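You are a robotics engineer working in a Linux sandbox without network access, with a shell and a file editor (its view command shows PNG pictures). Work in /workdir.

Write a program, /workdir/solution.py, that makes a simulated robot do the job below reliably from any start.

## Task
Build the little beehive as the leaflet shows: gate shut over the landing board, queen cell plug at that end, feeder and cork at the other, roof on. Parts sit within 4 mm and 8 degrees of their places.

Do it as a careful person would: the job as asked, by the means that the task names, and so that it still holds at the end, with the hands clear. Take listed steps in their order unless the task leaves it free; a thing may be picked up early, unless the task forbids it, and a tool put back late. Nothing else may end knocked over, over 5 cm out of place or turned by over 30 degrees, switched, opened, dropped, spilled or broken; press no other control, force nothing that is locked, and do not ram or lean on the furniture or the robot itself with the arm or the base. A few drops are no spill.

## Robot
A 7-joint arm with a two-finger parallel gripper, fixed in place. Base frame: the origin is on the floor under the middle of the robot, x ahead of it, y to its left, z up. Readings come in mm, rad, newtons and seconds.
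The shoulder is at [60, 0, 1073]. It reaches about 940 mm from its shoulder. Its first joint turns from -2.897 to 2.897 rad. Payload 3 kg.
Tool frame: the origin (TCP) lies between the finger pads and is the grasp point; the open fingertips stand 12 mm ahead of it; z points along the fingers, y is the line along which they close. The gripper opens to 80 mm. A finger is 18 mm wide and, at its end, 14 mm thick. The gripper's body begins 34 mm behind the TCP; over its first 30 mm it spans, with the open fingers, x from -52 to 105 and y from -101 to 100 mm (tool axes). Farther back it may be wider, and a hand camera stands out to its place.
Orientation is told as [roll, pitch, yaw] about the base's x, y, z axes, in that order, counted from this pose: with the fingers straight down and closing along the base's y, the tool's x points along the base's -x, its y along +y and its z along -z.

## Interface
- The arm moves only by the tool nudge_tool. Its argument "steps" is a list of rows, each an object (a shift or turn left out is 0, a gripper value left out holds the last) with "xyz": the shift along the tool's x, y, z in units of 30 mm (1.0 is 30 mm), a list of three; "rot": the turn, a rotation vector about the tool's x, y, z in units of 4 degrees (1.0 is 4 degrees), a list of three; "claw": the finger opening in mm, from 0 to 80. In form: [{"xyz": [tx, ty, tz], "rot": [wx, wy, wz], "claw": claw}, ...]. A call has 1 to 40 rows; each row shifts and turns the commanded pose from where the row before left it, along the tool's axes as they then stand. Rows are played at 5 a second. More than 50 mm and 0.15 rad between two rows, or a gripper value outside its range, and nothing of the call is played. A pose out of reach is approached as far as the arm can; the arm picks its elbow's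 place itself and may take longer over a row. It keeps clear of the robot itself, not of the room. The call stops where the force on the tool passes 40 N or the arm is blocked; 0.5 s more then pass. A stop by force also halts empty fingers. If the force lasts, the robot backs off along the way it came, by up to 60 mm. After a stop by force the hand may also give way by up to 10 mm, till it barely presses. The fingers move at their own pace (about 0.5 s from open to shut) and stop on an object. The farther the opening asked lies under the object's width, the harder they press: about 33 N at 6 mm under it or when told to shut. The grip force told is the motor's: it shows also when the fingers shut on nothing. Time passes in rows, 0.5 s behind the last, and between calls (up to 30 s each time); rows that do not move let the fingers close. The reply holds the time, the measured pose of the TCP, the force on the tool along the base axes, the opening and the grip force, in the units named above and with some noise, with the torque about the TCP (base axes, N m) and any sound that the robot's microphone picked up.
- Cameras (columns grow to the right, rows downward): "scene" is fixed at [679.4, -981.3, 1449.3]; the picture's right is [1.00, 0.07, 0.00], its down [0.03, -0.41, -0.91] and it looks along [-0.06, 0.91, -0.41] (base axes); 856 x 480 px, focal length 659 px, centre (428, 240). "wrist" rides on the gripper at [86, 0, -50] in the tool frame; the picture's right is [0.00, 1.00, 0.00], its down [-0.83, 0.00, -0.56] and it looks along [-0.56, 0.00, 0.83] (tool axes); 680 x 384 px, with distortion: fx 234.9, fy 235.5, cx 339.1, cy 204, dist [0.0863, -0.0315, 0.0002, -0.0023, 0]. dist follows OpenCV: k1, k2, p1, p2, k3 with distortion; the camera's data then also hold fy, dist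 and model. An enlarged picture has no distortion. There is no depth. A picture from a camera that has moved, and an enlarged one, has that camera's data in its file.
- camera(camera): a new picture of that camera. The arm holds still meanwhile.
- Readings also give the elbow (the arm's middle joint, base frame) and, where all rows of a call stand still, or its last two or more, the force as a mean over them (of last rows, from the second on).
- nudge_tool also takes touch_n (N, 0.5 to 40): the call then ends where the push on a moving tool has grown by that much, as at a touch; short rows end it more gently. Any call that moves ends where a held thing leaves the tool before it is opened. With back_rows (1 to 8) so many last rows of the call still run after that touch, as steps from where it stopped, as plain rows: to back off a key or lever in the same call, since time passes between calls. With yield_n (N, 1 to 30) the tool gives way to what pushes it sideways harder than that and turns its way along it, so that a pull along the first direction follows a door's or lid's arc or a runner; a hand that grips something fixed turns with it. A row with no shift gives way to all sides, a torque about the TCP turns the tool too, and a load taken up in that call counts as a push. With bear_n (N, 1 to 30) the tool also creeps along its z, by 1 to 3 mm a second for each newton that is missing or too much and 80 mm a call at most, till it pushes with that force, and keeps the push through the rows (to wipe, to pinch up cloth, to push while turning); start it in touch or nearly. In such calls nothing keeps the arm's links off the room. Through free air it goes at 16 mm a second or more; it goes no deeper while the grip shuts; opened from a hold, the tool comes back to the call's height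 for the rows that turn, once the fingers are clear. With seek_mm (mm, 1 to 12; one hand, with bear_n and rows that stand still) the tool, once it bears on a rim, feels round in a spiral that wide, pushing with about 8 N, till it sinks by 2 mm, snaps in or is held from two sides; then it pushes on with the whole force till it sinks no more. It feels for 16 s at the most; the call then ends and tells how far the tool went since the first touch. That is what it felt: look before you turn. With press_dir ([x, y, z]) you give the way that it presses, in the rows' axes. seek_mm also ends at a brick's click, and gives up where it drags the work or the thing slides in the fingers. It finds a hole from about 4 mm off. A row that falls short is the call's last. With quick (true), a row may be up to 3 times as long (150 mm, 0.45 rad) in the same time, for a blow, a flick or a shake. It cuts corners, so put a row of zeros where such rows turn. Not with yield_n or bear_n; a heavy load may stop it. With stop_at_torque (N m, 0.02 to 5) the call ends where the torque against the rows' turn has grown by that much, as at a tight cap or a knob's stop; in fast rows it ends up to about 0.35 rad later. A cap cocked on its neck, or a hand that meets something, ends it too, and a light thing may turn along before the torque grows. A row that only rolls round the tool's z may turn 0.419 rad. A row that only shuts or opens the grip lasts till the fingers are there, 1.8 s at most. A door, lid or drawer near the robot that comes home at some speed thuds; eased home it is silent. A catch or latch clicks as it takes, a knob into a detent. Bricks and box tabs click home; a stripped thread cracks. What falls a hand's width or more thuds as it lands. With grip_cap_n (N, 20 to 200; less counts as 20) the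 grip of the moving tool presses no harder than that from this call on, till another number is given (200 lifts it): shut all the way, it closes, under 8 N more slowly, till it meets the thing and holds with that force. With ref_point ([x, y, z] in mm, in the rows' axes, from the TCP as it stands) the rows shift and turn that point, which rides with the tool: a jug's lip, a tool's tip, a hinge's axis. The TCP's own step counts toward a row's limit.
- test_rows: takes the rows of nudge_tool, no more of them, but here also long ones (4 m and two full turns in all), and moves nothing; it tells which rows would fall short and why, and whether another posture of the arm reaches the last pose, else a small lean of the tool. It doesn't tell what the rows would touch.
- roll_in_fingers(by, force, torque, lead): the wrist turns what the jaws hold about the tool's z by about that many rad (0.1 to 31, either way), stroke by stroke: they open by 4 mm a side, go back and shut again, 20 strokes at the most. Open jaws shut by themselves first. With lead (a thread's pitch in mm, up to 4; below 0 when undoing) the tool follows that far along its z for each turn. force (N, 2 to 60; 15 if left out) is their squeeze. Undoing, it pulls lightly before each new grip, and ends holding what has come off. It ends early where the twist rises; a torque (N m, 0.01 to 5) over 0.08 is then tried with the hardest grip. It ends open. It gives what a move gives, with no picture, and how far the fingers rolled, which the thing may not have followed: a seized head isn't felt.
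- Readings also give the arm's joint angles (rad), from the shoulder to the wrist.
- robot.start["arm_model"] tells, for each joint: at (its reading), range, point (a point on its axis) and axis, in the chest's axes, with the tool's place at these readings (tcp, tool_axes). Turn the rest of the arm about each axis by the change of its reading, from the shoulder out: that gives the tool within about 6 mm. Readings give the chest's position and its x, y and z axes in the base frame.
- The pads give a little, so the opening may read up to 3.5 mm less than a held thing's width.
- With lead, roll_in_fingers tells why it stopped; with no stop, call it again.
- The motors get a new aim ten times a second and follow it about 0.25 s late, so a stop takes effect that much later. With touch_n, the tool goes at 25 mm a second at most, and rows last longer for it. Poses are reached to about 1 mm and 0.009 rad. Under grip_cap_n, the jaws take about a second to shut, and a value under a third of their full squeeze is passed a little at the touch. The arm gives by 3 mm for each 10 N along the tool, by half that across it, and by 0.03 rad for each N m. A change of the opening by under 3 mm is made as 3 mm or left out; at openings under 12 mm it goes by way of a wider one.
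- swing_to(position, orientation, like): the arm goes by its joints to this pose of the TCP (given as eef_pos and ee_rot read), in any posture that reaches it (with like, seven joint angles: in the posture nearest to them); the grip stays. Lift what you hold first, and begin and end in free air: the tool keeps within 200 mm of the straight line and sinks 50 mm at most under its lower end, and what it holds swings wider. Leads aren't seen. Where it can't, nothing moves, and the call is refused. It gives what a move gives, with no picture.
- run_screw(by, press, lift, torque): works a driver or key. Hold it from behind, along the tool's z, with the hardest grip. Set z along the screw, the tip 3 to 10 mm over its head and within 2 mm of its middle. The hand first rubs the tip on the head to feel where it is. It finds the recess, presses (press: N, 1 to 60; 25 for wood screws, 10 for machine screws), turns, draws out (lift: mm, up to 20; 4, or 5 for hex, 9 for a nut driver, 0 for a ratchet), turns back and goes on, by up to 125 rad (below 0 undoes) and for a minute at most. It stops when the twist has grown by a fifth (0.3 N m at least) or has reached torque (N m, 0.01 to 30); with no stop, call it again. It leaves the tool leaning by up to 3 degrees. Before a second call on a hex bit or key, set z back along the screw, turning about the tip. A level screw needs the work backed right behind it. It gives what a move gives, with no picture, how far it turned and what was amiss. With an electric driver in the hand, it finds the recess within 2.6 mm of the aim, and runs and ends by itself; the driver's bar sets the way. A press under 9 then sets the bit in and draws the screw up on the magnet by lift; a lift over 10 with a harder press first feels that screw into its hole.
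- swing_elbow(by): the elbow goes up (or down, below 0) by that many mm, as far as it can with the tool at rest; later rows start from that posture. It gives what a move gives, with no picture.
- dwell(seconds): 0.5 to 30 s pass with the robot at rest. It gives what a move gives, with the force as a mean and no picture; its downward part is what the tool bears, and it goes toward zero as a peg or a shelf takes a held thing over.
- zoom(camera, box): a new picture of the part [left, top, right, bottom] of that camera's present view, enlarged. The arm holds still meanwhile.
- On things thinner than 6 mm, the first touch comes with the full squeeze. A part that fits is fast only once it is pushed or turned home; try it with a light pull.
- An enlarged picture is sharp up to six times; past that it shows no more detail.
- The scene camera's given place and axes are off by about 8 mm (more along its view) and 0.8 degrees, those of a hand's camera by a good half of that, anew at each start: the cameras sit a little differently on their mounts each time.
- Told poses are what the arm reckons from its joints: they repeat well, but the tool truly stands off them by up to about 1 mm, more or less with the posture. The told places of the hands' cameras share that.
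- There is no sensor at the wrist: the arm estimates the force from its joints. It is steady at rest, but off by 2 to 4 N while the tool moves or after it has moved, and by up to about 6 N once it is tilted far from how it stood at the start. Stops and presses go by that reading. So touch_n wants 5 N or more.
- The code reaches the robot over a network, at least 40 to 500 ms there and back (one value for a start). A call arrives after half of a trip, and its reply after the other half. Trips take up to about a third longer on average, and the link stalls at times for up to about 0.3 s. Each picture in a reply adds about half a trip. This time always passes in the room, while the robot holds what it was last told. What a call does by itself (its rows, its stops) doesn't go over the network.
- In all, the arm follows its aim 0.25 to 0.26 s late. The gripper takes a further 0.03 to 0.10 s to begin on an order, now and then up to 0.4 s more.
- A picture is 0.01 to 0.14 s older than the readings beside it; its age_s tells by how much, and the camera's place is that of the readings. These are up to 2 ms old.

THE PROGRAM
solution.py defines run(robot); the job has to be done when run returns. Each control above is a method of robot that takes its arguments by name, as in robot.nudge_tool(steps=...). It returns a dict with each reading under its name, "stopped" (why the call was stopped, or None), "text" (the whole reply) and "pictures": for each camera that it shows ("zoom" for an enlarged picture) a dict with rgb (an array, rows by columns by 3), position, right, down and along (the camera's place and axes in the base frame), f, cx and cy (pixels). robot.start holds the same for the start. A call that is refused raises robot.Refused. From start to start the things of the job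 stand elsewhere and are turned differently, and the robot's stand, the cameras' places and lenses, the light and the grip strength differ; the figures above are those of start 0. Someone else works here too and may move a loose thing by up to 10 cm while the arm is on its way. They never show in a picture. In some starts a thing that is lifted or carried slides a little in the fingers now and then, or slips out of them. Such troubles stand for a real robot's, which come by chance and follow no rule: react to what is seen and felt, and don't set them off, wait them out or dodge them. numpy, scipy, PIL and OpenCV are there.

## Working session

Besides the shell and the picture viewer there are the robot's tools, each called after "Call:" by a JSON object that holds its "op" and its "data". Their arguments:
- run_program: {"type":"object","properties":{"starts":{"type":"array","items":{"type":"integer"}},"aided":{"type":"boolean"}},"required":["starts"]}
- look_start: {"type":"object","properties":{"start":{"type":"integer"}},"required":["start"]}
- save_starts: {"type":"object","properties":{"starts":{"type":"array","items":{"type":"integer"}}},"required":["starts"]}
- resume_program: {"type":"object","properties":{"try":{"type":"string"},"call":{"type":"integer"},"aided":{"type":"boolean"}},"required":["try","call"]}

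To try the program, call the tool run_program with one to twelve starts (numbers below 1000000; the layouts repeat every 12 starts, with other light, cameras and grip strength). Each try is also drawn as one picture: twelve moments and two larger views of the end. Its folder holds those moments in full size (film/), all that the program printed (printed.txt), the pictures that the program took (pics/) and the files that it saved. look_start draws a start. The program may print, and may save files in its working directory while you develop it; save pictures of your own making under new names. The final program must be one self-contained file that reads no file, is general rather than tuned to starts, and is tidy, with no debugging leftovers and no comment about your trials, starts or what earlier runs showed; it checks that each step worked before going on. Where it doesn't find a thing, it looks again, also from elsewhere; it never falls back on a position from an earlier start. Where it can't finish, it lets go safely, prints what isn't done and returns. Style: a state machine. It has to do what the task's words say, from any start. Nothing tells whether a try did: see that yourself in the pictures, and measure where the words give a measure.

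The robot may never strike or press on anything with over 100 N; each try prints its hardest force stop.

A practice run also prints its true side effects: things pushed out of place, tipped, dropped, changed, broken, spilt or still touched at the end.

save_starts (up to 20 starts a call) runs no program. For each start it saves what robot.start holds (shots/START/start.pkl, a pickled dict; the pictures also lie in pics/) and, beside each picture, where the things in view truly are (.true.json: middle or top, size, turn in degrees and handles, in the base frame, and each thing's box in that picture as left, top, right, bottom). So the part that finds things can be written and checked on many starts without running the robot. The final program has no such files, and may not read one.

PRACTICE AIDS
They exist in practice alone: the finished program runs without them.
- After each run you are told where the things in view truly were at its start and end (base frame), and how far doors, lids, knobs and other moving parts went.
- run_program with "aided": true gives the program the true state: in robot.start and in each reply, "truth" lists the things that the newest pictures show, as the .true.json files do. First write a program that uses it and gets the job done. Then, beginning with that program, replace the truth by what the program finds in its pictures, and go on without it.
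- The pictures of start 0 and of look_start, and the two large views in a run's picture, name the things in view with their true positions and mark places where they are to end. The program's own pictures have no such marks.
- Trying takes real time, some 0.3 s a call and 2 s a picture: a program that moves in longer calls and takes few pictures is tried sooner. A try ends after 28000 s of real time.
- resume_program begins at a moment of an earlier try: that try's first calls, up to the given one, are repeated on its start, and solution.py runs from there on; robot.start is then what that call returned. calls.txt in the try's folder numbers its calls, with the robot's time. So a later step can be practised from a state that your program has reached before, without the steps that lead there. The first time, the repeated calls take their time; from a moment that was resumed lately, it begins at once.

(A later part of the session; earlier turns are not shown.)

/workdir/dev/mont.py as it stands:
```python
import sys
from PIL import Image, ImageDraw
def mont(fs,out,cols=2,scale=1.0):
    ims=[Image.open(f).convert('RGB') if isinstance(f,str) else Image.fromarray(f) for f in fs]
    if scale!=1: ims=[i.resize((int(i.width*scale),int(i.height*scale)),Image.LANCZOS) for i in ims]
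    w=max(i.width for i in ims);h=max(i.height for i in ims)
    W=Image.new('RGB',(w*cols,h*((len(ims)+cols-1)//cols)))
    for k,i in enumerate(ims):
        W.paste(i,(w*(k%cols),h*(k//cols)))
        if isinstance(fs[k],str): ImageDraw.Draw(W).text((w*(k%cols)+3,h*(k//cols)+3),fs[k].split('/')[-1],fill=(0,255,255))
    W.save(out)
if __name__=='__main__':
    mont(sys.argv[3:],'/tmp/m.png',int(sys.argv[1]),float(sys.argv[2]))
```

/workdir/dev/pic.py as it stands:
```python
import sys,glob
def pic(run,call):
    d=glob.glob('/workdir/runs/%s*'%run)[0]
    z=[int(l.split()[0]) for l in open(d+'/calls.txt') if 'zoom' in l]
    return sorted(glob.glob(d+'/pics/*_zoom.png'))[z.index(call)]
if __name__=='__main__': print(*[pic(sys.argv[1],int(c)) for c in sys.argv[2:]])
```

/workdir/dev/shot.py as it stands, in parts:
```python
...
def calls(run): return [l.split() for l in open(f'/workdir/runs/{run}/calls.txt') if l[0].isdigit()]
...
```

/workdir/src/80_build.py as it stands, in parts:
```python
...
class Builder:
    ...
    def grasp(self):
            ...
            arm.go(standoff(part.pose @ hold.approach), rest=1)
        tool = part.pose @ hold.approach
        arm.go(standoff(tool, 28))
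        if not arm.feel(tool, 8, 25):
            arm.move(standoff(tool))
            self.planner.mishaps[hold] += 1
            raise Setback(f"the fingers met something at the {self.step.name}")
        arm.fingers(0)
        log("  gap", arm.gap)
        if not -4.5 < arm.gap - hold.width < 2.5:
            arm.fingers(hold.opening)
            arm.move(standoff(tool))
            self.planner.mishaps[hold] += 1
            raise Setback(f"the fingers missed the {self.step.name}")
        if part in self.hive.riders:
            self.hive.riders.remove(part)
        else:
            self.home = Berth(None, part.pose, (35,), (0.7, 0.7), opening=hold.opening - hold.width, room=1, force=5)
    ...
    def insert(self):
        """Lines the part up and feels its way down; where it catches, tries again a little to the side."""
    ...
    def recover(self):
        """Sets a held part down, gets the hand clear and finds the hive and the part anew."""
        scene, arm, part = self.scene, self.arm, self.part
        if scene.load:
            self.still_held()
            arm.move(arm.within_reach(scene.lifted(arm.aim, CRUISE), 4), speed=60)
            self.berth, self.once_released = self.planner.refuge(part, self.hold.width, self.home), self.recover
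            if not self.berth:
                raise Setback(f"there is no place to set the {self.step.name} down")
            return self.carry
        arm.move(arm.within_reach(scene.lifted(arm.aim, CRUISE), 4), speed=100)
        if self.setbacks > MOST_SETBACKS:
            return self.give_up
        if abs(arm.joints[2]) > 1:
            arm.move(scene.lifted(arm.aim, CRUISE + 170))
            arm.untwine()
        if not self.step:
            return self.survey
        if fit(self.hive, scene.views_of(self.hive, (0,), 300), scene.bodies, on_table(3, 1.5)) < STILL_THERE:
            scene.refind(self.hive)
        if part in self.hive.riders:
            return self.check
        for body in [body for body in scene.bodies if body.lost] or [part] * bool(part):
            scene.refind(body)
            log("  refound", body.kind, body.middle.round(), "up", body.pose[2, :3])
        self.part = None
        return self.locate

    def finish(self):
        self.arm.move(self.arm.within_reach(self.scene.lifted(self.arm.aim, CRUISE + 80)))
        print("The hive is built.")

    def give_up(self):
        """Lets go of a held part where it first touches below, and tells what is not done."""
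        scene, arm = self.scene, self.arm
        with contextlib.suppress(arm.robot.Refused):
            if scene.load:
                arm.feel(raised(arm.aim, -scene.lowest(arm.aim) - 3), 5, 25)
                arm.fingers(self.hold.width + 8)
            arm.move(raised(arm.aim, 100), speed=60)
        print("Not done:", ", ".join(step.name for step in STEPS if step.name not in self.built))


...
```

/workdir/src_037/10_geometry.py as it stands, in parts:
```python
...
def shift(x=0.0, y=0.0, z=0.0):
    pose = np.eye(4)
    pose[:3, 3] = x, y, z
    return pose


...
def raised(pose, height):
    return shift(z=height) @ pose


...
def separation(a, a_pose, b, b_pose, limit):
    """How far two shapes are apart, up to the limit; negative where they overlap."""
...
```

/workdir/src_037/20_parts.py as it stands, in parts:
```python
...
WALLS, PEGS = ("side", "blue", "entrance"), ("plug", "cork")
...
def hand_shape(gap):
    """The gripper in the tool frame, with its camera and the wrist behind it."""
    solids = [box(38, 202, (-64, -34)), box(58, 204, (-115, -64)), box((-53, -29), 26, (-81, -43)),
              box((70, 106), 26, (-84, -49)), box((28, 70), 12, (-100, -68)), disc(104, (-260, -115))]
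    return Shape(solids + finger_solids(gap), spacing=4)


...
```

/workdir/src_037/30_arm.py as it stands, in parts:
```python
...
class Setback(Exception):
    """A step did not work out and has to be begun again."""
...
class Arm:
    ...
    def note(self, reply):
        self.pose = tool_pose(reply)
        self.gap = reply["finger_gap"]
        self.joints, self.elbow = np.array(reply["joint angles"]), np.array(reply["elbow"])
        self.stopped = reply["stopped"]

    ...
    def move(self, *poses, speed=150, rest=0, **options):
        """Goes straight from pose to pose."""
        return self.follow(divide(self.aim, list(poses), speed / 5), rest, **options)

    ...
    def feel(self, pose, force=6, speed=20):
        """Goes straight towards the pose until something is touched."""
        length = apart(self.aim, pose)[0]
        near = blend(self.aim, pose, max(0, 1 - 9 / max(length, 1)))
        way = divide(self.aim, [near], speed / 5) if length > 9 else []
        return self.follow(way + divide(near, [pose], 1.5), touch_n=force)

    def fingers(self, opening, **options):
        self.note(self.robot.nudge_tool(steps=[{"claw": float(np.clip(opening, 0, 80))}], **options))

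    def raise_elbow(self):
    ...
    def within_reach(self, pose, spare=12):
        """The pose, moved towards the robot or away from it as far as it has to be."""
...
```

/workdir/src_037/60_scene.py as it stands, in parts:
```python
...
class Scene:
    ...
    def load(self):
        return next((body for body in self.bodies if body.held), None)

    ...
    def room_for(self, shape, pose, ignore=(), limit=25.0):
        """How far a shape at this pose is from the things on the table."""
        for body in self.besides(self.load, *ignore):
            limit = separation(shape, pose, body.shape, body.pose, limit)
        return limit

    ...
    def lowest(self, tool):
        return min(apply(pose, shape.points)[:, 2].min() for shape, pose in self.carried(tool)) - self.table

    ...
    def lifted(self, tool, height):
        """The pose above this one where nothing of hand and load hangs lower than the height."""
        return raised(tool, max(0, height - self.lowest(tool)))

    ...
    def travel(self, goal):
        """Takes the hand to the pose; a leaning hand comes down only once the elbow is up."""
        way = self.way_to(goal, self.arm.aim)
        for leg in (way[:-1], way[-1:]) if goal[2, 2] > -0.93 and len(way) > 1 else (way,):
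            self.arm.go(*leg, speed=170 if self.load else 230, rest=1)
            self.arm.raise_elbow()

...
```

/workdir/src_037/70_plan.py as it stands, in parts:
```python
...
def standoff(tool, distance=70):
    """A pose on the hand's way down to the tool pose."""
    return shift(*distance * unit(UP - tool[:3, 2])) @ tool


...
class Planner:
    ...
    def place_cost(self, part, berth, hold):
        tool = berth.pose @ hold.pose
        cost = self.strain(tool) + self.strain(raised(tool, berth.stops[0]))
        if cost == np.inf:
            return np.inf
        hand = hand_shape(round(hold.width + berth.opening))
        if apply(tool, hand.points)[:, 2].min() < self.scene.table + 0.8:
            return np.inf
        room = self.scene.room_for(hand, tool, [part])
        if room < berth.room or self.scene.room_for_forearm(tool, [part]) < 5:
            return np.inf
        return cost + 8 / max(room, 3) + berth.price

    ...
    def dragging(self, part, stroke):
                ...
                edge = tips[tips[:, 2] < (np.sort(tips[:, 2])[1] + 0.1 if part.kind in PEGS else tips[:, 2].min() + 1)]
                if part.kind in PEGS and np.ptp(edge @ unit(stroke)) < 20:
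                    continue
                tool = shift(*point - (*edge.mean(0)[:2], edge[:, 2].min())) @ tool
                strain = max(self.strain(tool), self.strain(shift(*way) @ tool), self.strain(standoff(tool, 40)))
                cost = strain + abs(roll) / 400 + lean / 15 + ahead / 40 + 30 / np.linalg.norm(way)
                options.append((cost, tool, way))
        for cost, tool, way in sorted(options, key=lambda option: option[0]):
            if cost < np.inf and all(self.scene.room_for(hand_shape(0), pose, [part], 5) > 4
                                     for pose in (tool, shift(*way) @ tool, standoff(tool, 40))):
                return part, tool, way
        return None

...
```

View /tmp/m.png

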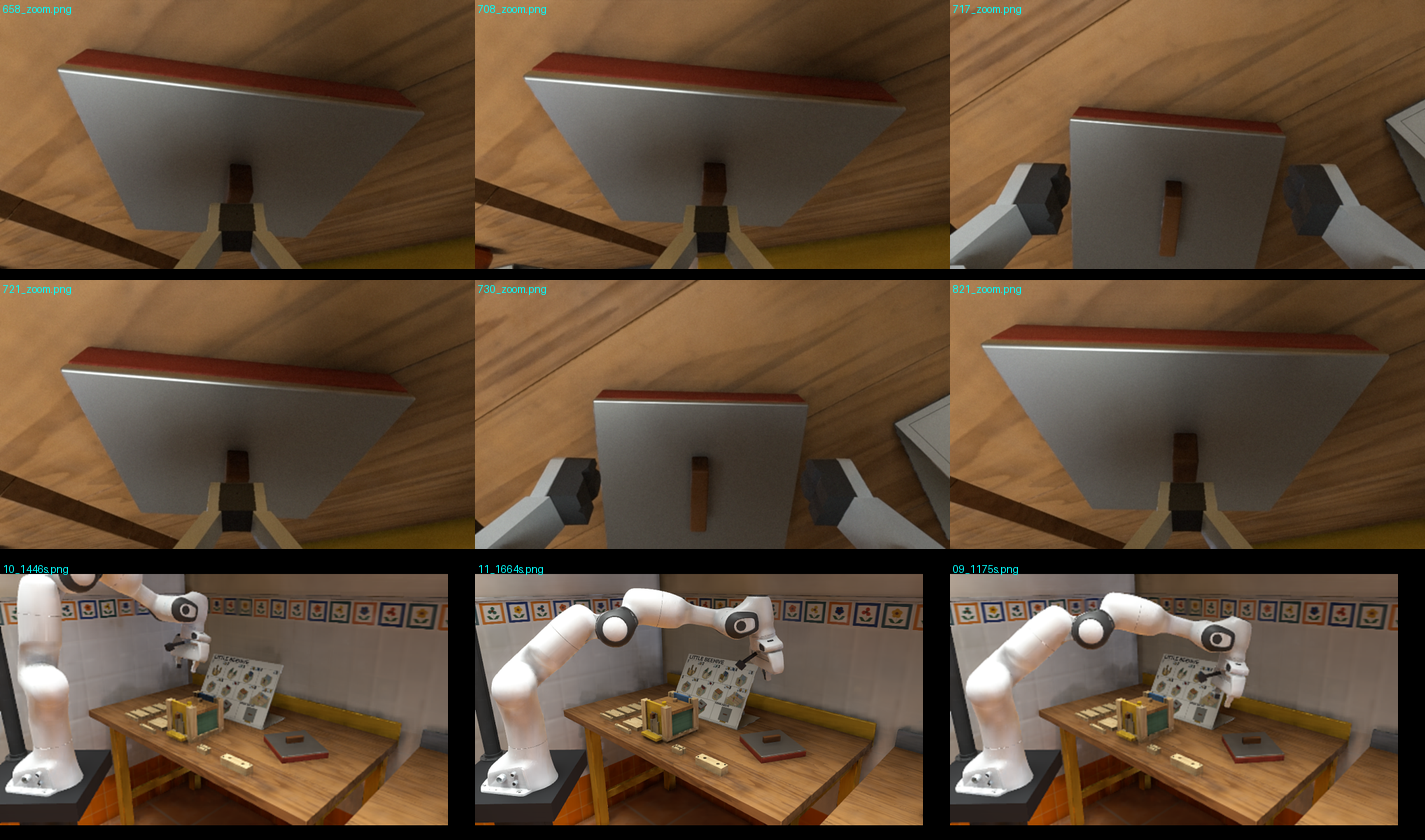

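```bash
cd /workdir; cat > dev/poses.py <<'EOF'
# python3 dev/poses.py RUN from to : tool pose at each picture, from the told camera pose
import sys,json,glob,numpy as np; sys.path.insert(0,'/workdir/dev')
from pic import pic
run,a,b=sys.argv[1],int(sys.argv[2]),int(sys.argv[3]);last=0;out=[]
for l in open(glob.glob('/workdir/runs/%s*'%run)[0]+'/calls.txt'):
    c=int(l.split()[0])
    if 'zoom' in l:
        if a<=c<=b:
            j=json.load(open(pic(run,c)[:-3]+'json'));R=np.array([j['right'],j['down'],j['along']])
            x=-.83*R[1]-.56*R[2];z=-.56*R[1]+.83*R[2];p=np.array(j['position'])-86*x+50*z
            out.append('%d(+%d)%d,%d,%d/%d'%(c,c-last,*p,np.degrees(np.arccos(-z[2]/np.linalg.norm(z)))))
        last=c
print(' '.join(out))
EOF
python3 dev/poses.py 037_start151 170 940
```

```text
171(+5)554,294,981/8 176(+5)520,504,922/0 178(+2)519,504,887/0 181(+3)708,386,1024/0 183(+2)708,385,1023/0 190(+7)708,385,1007/0 193(+3)717,358,982/7 196(+3)735,380,982/7 198(+2)439,191,861/15 202(+4)437,180,863/15 207(+5)435,187,825/1 210(+3)434,185,790/0 212(+2)473,249,779/0 219(+7)473,249,781/0 221(+2)474,247,892/15 228(+7)468,248,863/15 233(+5)510,188,823/44 238(+5)495,211,793/44 241(+3)610,327,1036/15 243(+2)454,264,1012/15 245(+2)450,236,1013/15 248(+3)477,225,1014/16 250(+2)388,250,988/11 252(+2)390,196,931/12 255(+3)437,163,988/11 258(+3)463,226,987/11 260(+2)409,213,867/16 265(+5)415,217,868/15 270(+5)443,161,830/35 274(+4)433,181,796/35 276(+2)469,455,852/37 284(+8)469,453,852/37 287(+3)472,455,904/15 291(+4)472,447,904/15 294(+3)609,327,1035/15 296(+2)463,455,913/11 298(+2)463,449,913/11 301(+3)470,448,912/12 304(+3)472,455,913/11 306(+2)445,463,999/15 308(+2)450,434,999/15 311(+3)478,430,999/16 313(+2)589,530,939/11 315(+2)596,499,912/11 318(+3)617,497,911/12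 323(+5)623,518,912/11 325(+2)586,120,909/12 327(+2)579,114,912/12 329(+2)586,108,912/11 333(+4)591,113,912/11 335(+2)529,507,910/12 338(+3)527,500,910/11 341(+3)535,499,910/12 344(+3)537,506,909/11 346(+2)501,-87,1139/14 348(+2)498,99,1139/14 350(+2)420,269,1139/14 353(+3)305,376,1140/14 355(+2)352,569,1059/9 357(+2)522,442,1059/9 359(+2)640,267,1061/9 361(+2)696,53,1060/9 364(+3)677,-167,1060/9 367(+3)328,554,932/11 370(+3)332,548,931/11 373(+3)339,549,930/11 377(+4)339,557,930/11 379(+2)517,511,913/11 381(+2)516,502,913/11 384(+3)525,502,914/12 389(+5)526,509,913/11 391(+2)733,11,881/11 393(+2)726,5,881/11 396(+3)731,0,882/12 400(+4)736,3,881/11 403(+3)610,328,1035/15 405(+2)464,455,913/12 408(+3)462,449,914/11 411(+3)471,448,913/11 414(+3)472,455,913/12 416(+2)444,463,999/15 418(+2)450,434,999/15 421(+3)478,430,998/15 423(+2)558,567,963/11 426(+3)565,534,907/11 429(+3)598,527,963/11 434(+5)593,558,935/11 437(+3)585,119,912/11 439(+2)581,114,911/11 441(+2)587,108,912/12 445(+4)592,114,913/11 447(+2)528,509,908/11 449(+2)527,502,907/12 452(+3)533,500,908/11 455(+3)537,507,908/11 457(+2)500,-86,1139/14 459(+2)498,99,1140/14 461(+2)419,269,1139/14 464(+3)305,376,1139/14 466(+2)351,568,1060/9 468(+2)522,443,1060/9 470(+2)641,268,1060/9 472(+2)696,52,1059/9 475(+3)678,-167,1061/9 477(+2)231,471,922/11 479(+2)233,464,921/11 481(+2)239,466,921/11 485(+4)239,473,921/11 487(+2)523,495,925/11 490(+3)523,487,924/11 493(+3)529,485,924/11 498(+5)532,493,925/11 500(+2)788,190,898/11 502(+2)773,181,898/11 505(+3)788,180,898/11 509(+4)794,183,899/11 511(+2)595,558,938/15 515(+4)574,542,939/15 519(+4)624,534,901/0 528(+9)623,537,906/0 531(+3)611,326,1036/15 533(+2)562,553,1013/15 535(+2)549,508,1013/15 538(+3)594,521,1013/16 540(+2)540,528,899/11 542(+2)537,521,899/11 545(+3)544,520,900/12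 549(+4)547,527,899/11 551(+2)414,616,900/12 553(+2)415,608,899/11 556(+3)422,608,899/11 561(+5)421,616,899/12 563(+2)462,599,941/11 565(+2)472,585,912/11 568(+3)479,585,913/11 571(+3)479,593,913/11 573(+2)503,-87,1137/14 575(+2)498,100,1138/14 577(+2)419,269,1140/14 579(+2)306,376,1140/14 581(+2)352,569,1060/9 583(+2)521,442,1060/9 585(+2)641,268,1060/9 587(+2)698,53,1060/9 590(+3)677,-167,1060/9 592(+2)526,491,922/11 595(+3)526,486,922/11 598(+3)533,484,922/11 603(+5)536,492,923/11 605(+2)799,235,897/11 607(+2)763,220,897/11 609(+2)805,228,897/11 614(+5)849,244,897/12 617(+3)597,148,910/11 619(+2)593,142,911/11 621(+2)598,139,911/11 624(+3)603,143,912/11 626(+2)860,245,875/15 631(+5)832,241,875/15 634(+3)610,327,1035/15 636(+2)805,230,885/11 638(+2)766,215,883/11 640(+2)804,221,884/11 643(+3)848,238,884/11 645(+2)777,238,969/15 647(+2)742,208,970/15 650(+3)788,200,969/15 652(+2)747,360,953/11 654(+2)719,322,953/11 656(+2)766,317,953/11 660(+4)804,360,897/11 662(+2)806,231,899/11 664(+2)763,212,900/11 666(+2)807,220,899/11 670(+4)832,230,899/11 672(+2)730,397,942/12 674(+2)695,362,942/11 676(+2)743,369,941/11 679(+3)777,404,914/12 681(+2)500,-84,1141/14 683(+2)497,99,1139/14 685(+2)420,269,1139/14 688(+3)305,376,1140/14 690(+2)352,569,1059/9 692(+2)522,443,1060/9 694(+2)641,268,1061/9 696(+2)696,53,1059/9 699(+3)677,-168,1060/9 702(+3)235,463,907/11 705(+3)237,456,907/11 708(+3)244,459,908/11 712(+4)243,466,908/11 714(+2)519,510,922/11 717(+3)518,503,922/11 720(+3)526,501,922/11 725(+5)528,509,922/11 727(+2)792,209,922/11 729(+2)768,197,922/11 732(+3)793,199,923/12 735(+3)799,203,923/11 737(+2)866,225,874/15 741(+4)840,223,876/15 744(+3)610,327,1035/15 746(+2)810,213,882/11 748(+2)771,198,884/11 750(+2)811,205,884/11 753(+3)855,220,884/11 755(+2)785,221,970/16 757(+2)748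,192,970/15 760(+3)792,184,971/15 762(+2)738,384,939/12 764(+2)702,349,938/11 766(+2)750,357,938/11 771(+5)785,391,911/11 773(+2)791,174,914/11 775(+2)776,165,914/11 778(+3)791,163,913/11 781(+3)797,168,913/12 783(+2)501,-87,1139/14 785(+2)497,100,1140/14 788(+3)419,268,1139/14 791(+3)306,375,1140/14 794(+3)352,569,1059/9 796(+2)521,443,1061/9 798(+2)640,268,1059/9 800(+2)696,52,1060/9 803(+3)677,-167,1060/9 806(+3)507,511,931/11 809(+3)507,505,931/11 812(+3)514,504,929/11 815(+3)516,511,930/11 817(+2)246,453,930/11 819(+2)247,446,931/11 821(+2)254,448,931/12 826(+5)255,455,930/11 828(+2)833,80,890/11 830(+2)792,72,889/12 832(+2)838,71,888/11 835(+3)884,78,890/11 837(+2)871,215,901/15 841(+4)843,213,902/15 845(+4)610,327,1035/15 847(+2)808,201,910/12 849(+2)771,189,911/11 851(+2)814,195,910/11 854(+3)858,209,911/11 856(+2)779,210,997/15 858(+2)742,181,997/15 861(+3)791,174,996/15 863(+2)727,396,954/12 865(+2)698,352,954/11 868(+3)749,351,954/11 873(+5)786,398,899/12 875(+2)783,271,877/11 877(+2)750,253,933/11 880(+3)788,250,905/11 883(+3)813,270,933/11 885(+2)500,-86,1138/14 887(+2)498,98,1139/14 889(+2)420,269,1139/14 891(+2)305,375,1141/14 893(+2)353,568,1059/9 895(+2)522,443,1060/9 897(+2)641,269,1060/9 899(+2)698,54,1060/9 902(+3)677,-167,1059/9 904(+2)542,556,934/11 907(+3)561,536,877/11 910(+3)584,517,932/11 915(+5)580,548,904/11 917(+2)517,508,916/11 919(+2)516,502,917/11 922(+3)523,500,916/11 925(+3)526,507,917/11 927(+2)237,461,956/11 929(+2)238,454,957/11 931(+2)245,455,957/11 934(+3)245,463,956/11 936(+2)868,223,877/15
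```

```bash
cd /workdir; python3 dev/mont.py 3 0.7 $(python3 dev/pic.py 037_start151 238 260 274 276 284 287 291 296 301 304 511 637 2>/dev/null || python3 dev/pic.py 037_start151 238 260 274 276 284 287 291 296 301 304 511 636)
```

```text
(no output)
```

View /tmp/m.png

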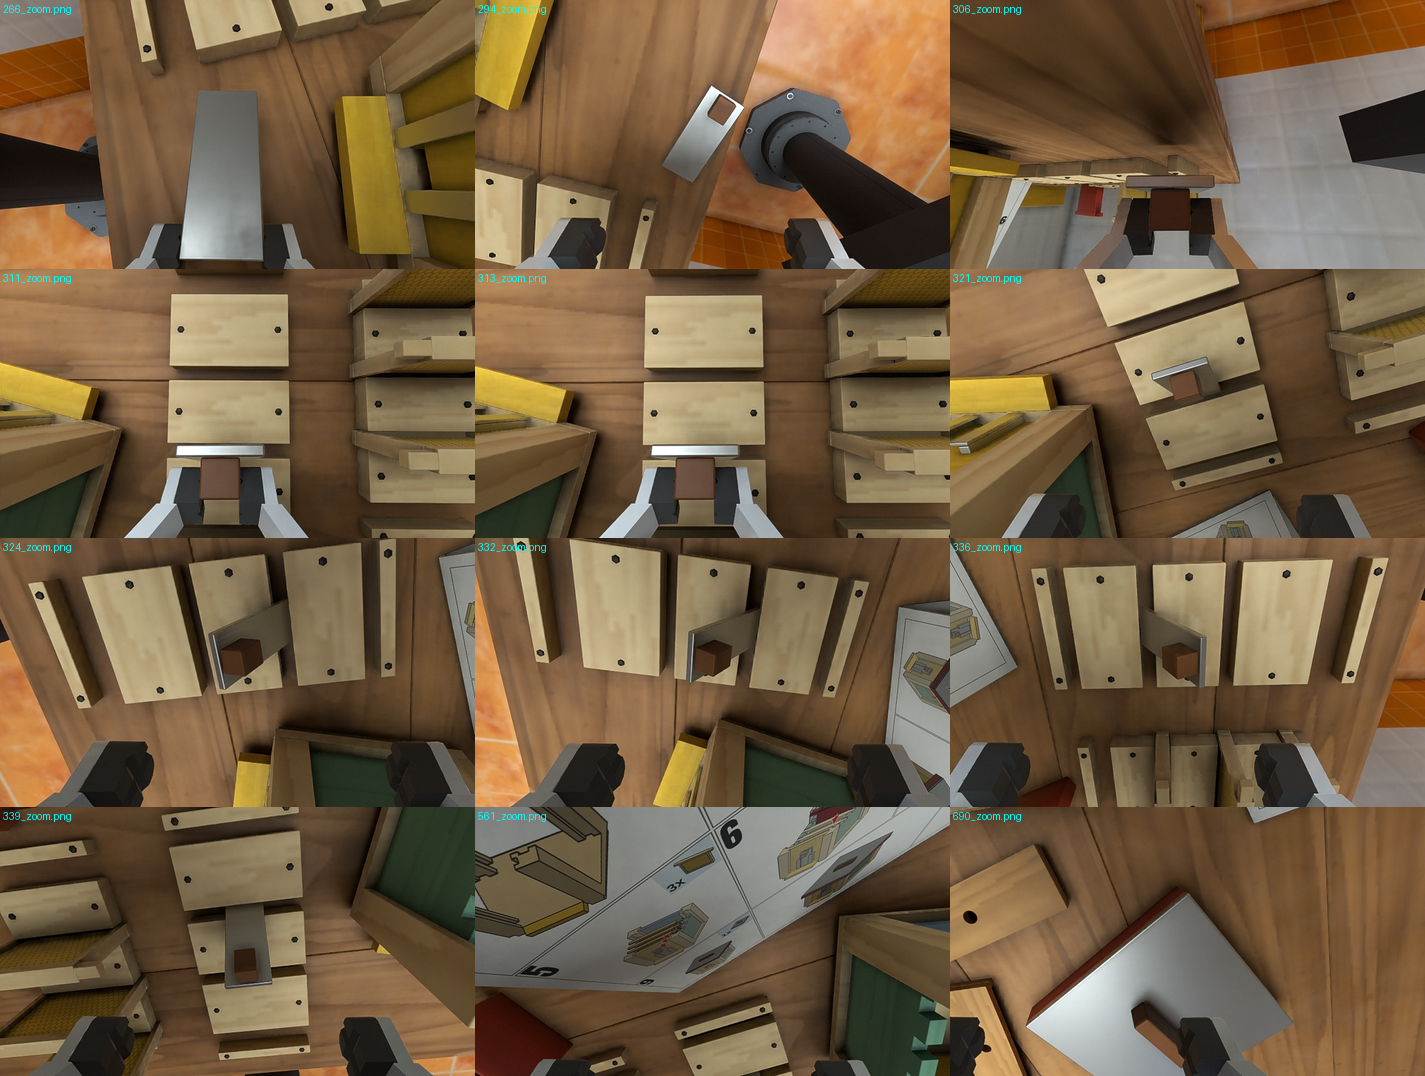

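```bash
cd /workdir; cat > /tmp/e4.py <<'EOF'
import sys; sys.path.insert(0,'/workdir/dev'); from ed import sub
sub('30_', """        self.gap = reply["finger_gap"]
""", """        self.gap, self.squeeze = reply["finger_gap"], reply["grasp_force"]
""")
sub('30_', """    def fingers(self, opening, **options):
        self.note(self.robot.nudge_tool(steps=[{"claw": float(np.clip(opening, 0, 80))}], **options))
""", """    def fingers(self, opening):
        \"\"\"Opens or shuts the fingers; where a stop halts them, they are told again.\"\"\"
        for _ in range(3):
            self.note(self.robot.nudge_tool(steps=[{"claw": float(np.clip(opening, 0, 80))}]))
            if not self.stopped:
                return
            self.aim = self.pose
""")
sub('80_', """        log("  gap", arm.gap)
        if not -4.5 < arm.gap - hold.width < 2.5:""", """        log("  gap", arm.gap, "squeeze", arm.squeeze)
        if arm.squeeze < 5 or not -4.5 < arm.gap - hold.width < 2.5:""")
sub('70_', """            if cost < np.inf and all(self.scene.room_for(hand_shape(0), pose, [part], 5) > 4
                                     for pose in (tool, shift(*way) @ tool, standoff(tool, 40))):
                return part, tool, way
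""", """            if cost == np.inf:
                break
            poses = tool, shift(*way) @ tool, standoff(tool, 40)
            clear = part.kind in PEGS or separation(hand_shape(0), raised(tool, 10), part.shape, part.pose, 6) > 5
            if clear and all(self.scene.room_for(hand_shape(0), pose, [part], 5) > 4 for pose in poses):
                return part, tool, way
""")
sub('80_', """            if not self.berth:
                raise Setback(f"there is no place to set the {self.step.name} down")
            return self.carry
""", """            return self.carry if self.berth else self.put_back
""")
sub('80_', """    def finish(self):
""", """    def put_back(self):
        \"\"\"Takes a part that sits askew in the fingers back to where it came from.\"\"\"
        self.scene.travel(self.arm.within_reach(self.scene.lifted(self.home.pose @ self.hold.pose, 80), 4))
        self.let_go()
        return self.recover

    def let_go(self):
        \"\"\"Lowers the held part until it touches and opens the fingers there.\"\"\"
        arm, part = self.arm, self.part
        arm.feel(raised(arm.aim, -self.scene.lowest(arm.aim) - 3), 5, 25)
        arm.fingers(self.hold.width + 10)
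        part.pose, part.held = arm.pose @ part.pose, False

    def finish(self):
""")
sub('80_', """        \"\"\"Lets go of a held part where it first touches below, and tells what is not done.\"\"\"
        scene, arm = self.scene, self.arm
        with contextlib.suppress(arm.robot.Refused):
            if scene.load:
                arm.feel(raised(arm.aim, -scene.lowest(arm.aim) - 3), 5, 25)
                arm.fingers(self.hold.width + 8)
            arm.move(raised(arm.aim, 100), speed=60)
""", """        \"\"\"Gets the hand free and tells what is not done.\"\"\"
        with contextlib.suppress(self.arm.robot.Refused):
            if self.scene.load:
                self.let_go()
            self.arm.move(raised(self.arm.aim, 100), speed=60)
""")
EOF
python3 /tmp/e4.py; grep -n "fingers(.*=" src/*.py; ./mk "dict()"; ./dryall; echo; for n in 00 01 02 03 04 05 06 07 08 09 10 11; do diff <(sed -E 's/[0-9.]+ ?s\b//g' /tmp/old/dry$n.txt) <(sed -E 's/[0-9.]+ ?s\b//g' /tmp/dry$n.txt) | cut -c1-160; done; grep -h -i "drag.*roof" /tmp/dry??.txt | cut -c1-160
```

```text
2648 solution.py
00:11  roof | 01:10  roof | 02:12  roof | 03:10  roof | 04:12  roof | 05:12  roof | 06:10  roof | 07:12  roof | 08:11  roof | 09:14  roof | 10:12  roof | 11:13  roof | 
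10,11c10,12
< roof  drag roof [-59. -23.   0.] [ 14.7 832.2 781.9   0.   -0.3   0. ]
< roof  hive hold 2 cost 2.9 1.5 [822.9   0.   -0.2   7.2] [562.8   0.2   0.   92.3]
---
> roof  drag roof [-29. -11.   0.] [ 14.7 813.4 781.4   0.   -0.2   0. ]
> roof  drag roof [-29. -11.   0.] [ 14.5 781.5 780.    0.   -0.    0. ]
> roof  hive hold 2 cost 2.9 1.5 [823.8   0.   -0.2   7.2] [562.8   0.2   0.   92.3]
roof 3.7s drag roof [-75. -29.   0.] [ 12.7 775.2 780.1  -0.   -0.   -0. ]
roof 3.7s drag roof [-77. -26.   0.] [ 20.9 818.9 781.9   0.   -0.3   0. ]
roof 5.3s drag roof [-89.   7.   0.] [ 11.6 811.  781.1   0.   -0.2   0. ]
roof 4.1s drag roof [-38. -21.   0.] [ 10.5 818.3 781.1   0.   -0.2   0. ]
roof 4.0s drag roof [-59. -22.   0.] [  9.8 778.3 779.7   0.   -0.    0. ]
roof 4.4s drag roof [-29. -11.   0.] [ 14.7 813.4 781.4   0.   -0.2   0. ]
roof 4.1s drag roof [-29. -11.   0.] [ 14.5 781.5 780.    0.   -0.    0. ]
roof 4.6s drag roof [-79. -31.   0.] [ 10.9 798.3 781.9   0.   -0.1   0. ]
roof 4.8s drag roof [-86.   8.   0.] [  7.4 809.7 781.8   0.   -0.2   0. ]
roof 4.0s drag roof [-42.  42.   0.] [-34.2 803.6 781.6   0.1  -0.1  13.9]
roof 3.6s drag roof [-25.  24.   0.] [-34.8 752.3 780.    0.   -0.    0. ]
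second cover 16.2s drag roof [ 11. -62.   0.] [ 11.9 814.1 781.6   0.   -0.2   0. ]
roof 3.8s drag roof [-82.  -3.   0.] [  8.6 812.6 781.6   0.   -0.2   0. ]
roof 4.4s drag roof [-62.  -7.   0.] [ 17.8 833.4 782.5  -0.   -0.3  -0. ]
roof 4.0s drag roof [-70. -19.   0.] [ 18.4 778.3 780.6  -0.   -0.   -0. ]
```

```bash
cd /workdir && ls && wc -l src/* solution.py
```

```text
__pycache__
dev
dryall
final_034.py
final_037.py
inj
lg
lgs
mk
mkfinal
pics
runs
shots
solution.py
src
src_023
src_024
src_029
src_031
src_032
src_033
src_034
src_037
start0
   228 src/10_geometry.py
   138 src/20_parts.py
   182 src/30_arm.py
   292 src/40_vision.py
   303 src/50_search.py
   389 src/60_scene.py
   501 src/70_plan.py
   563 src/80_build.py
  2648 solution.py
  5244 total
```

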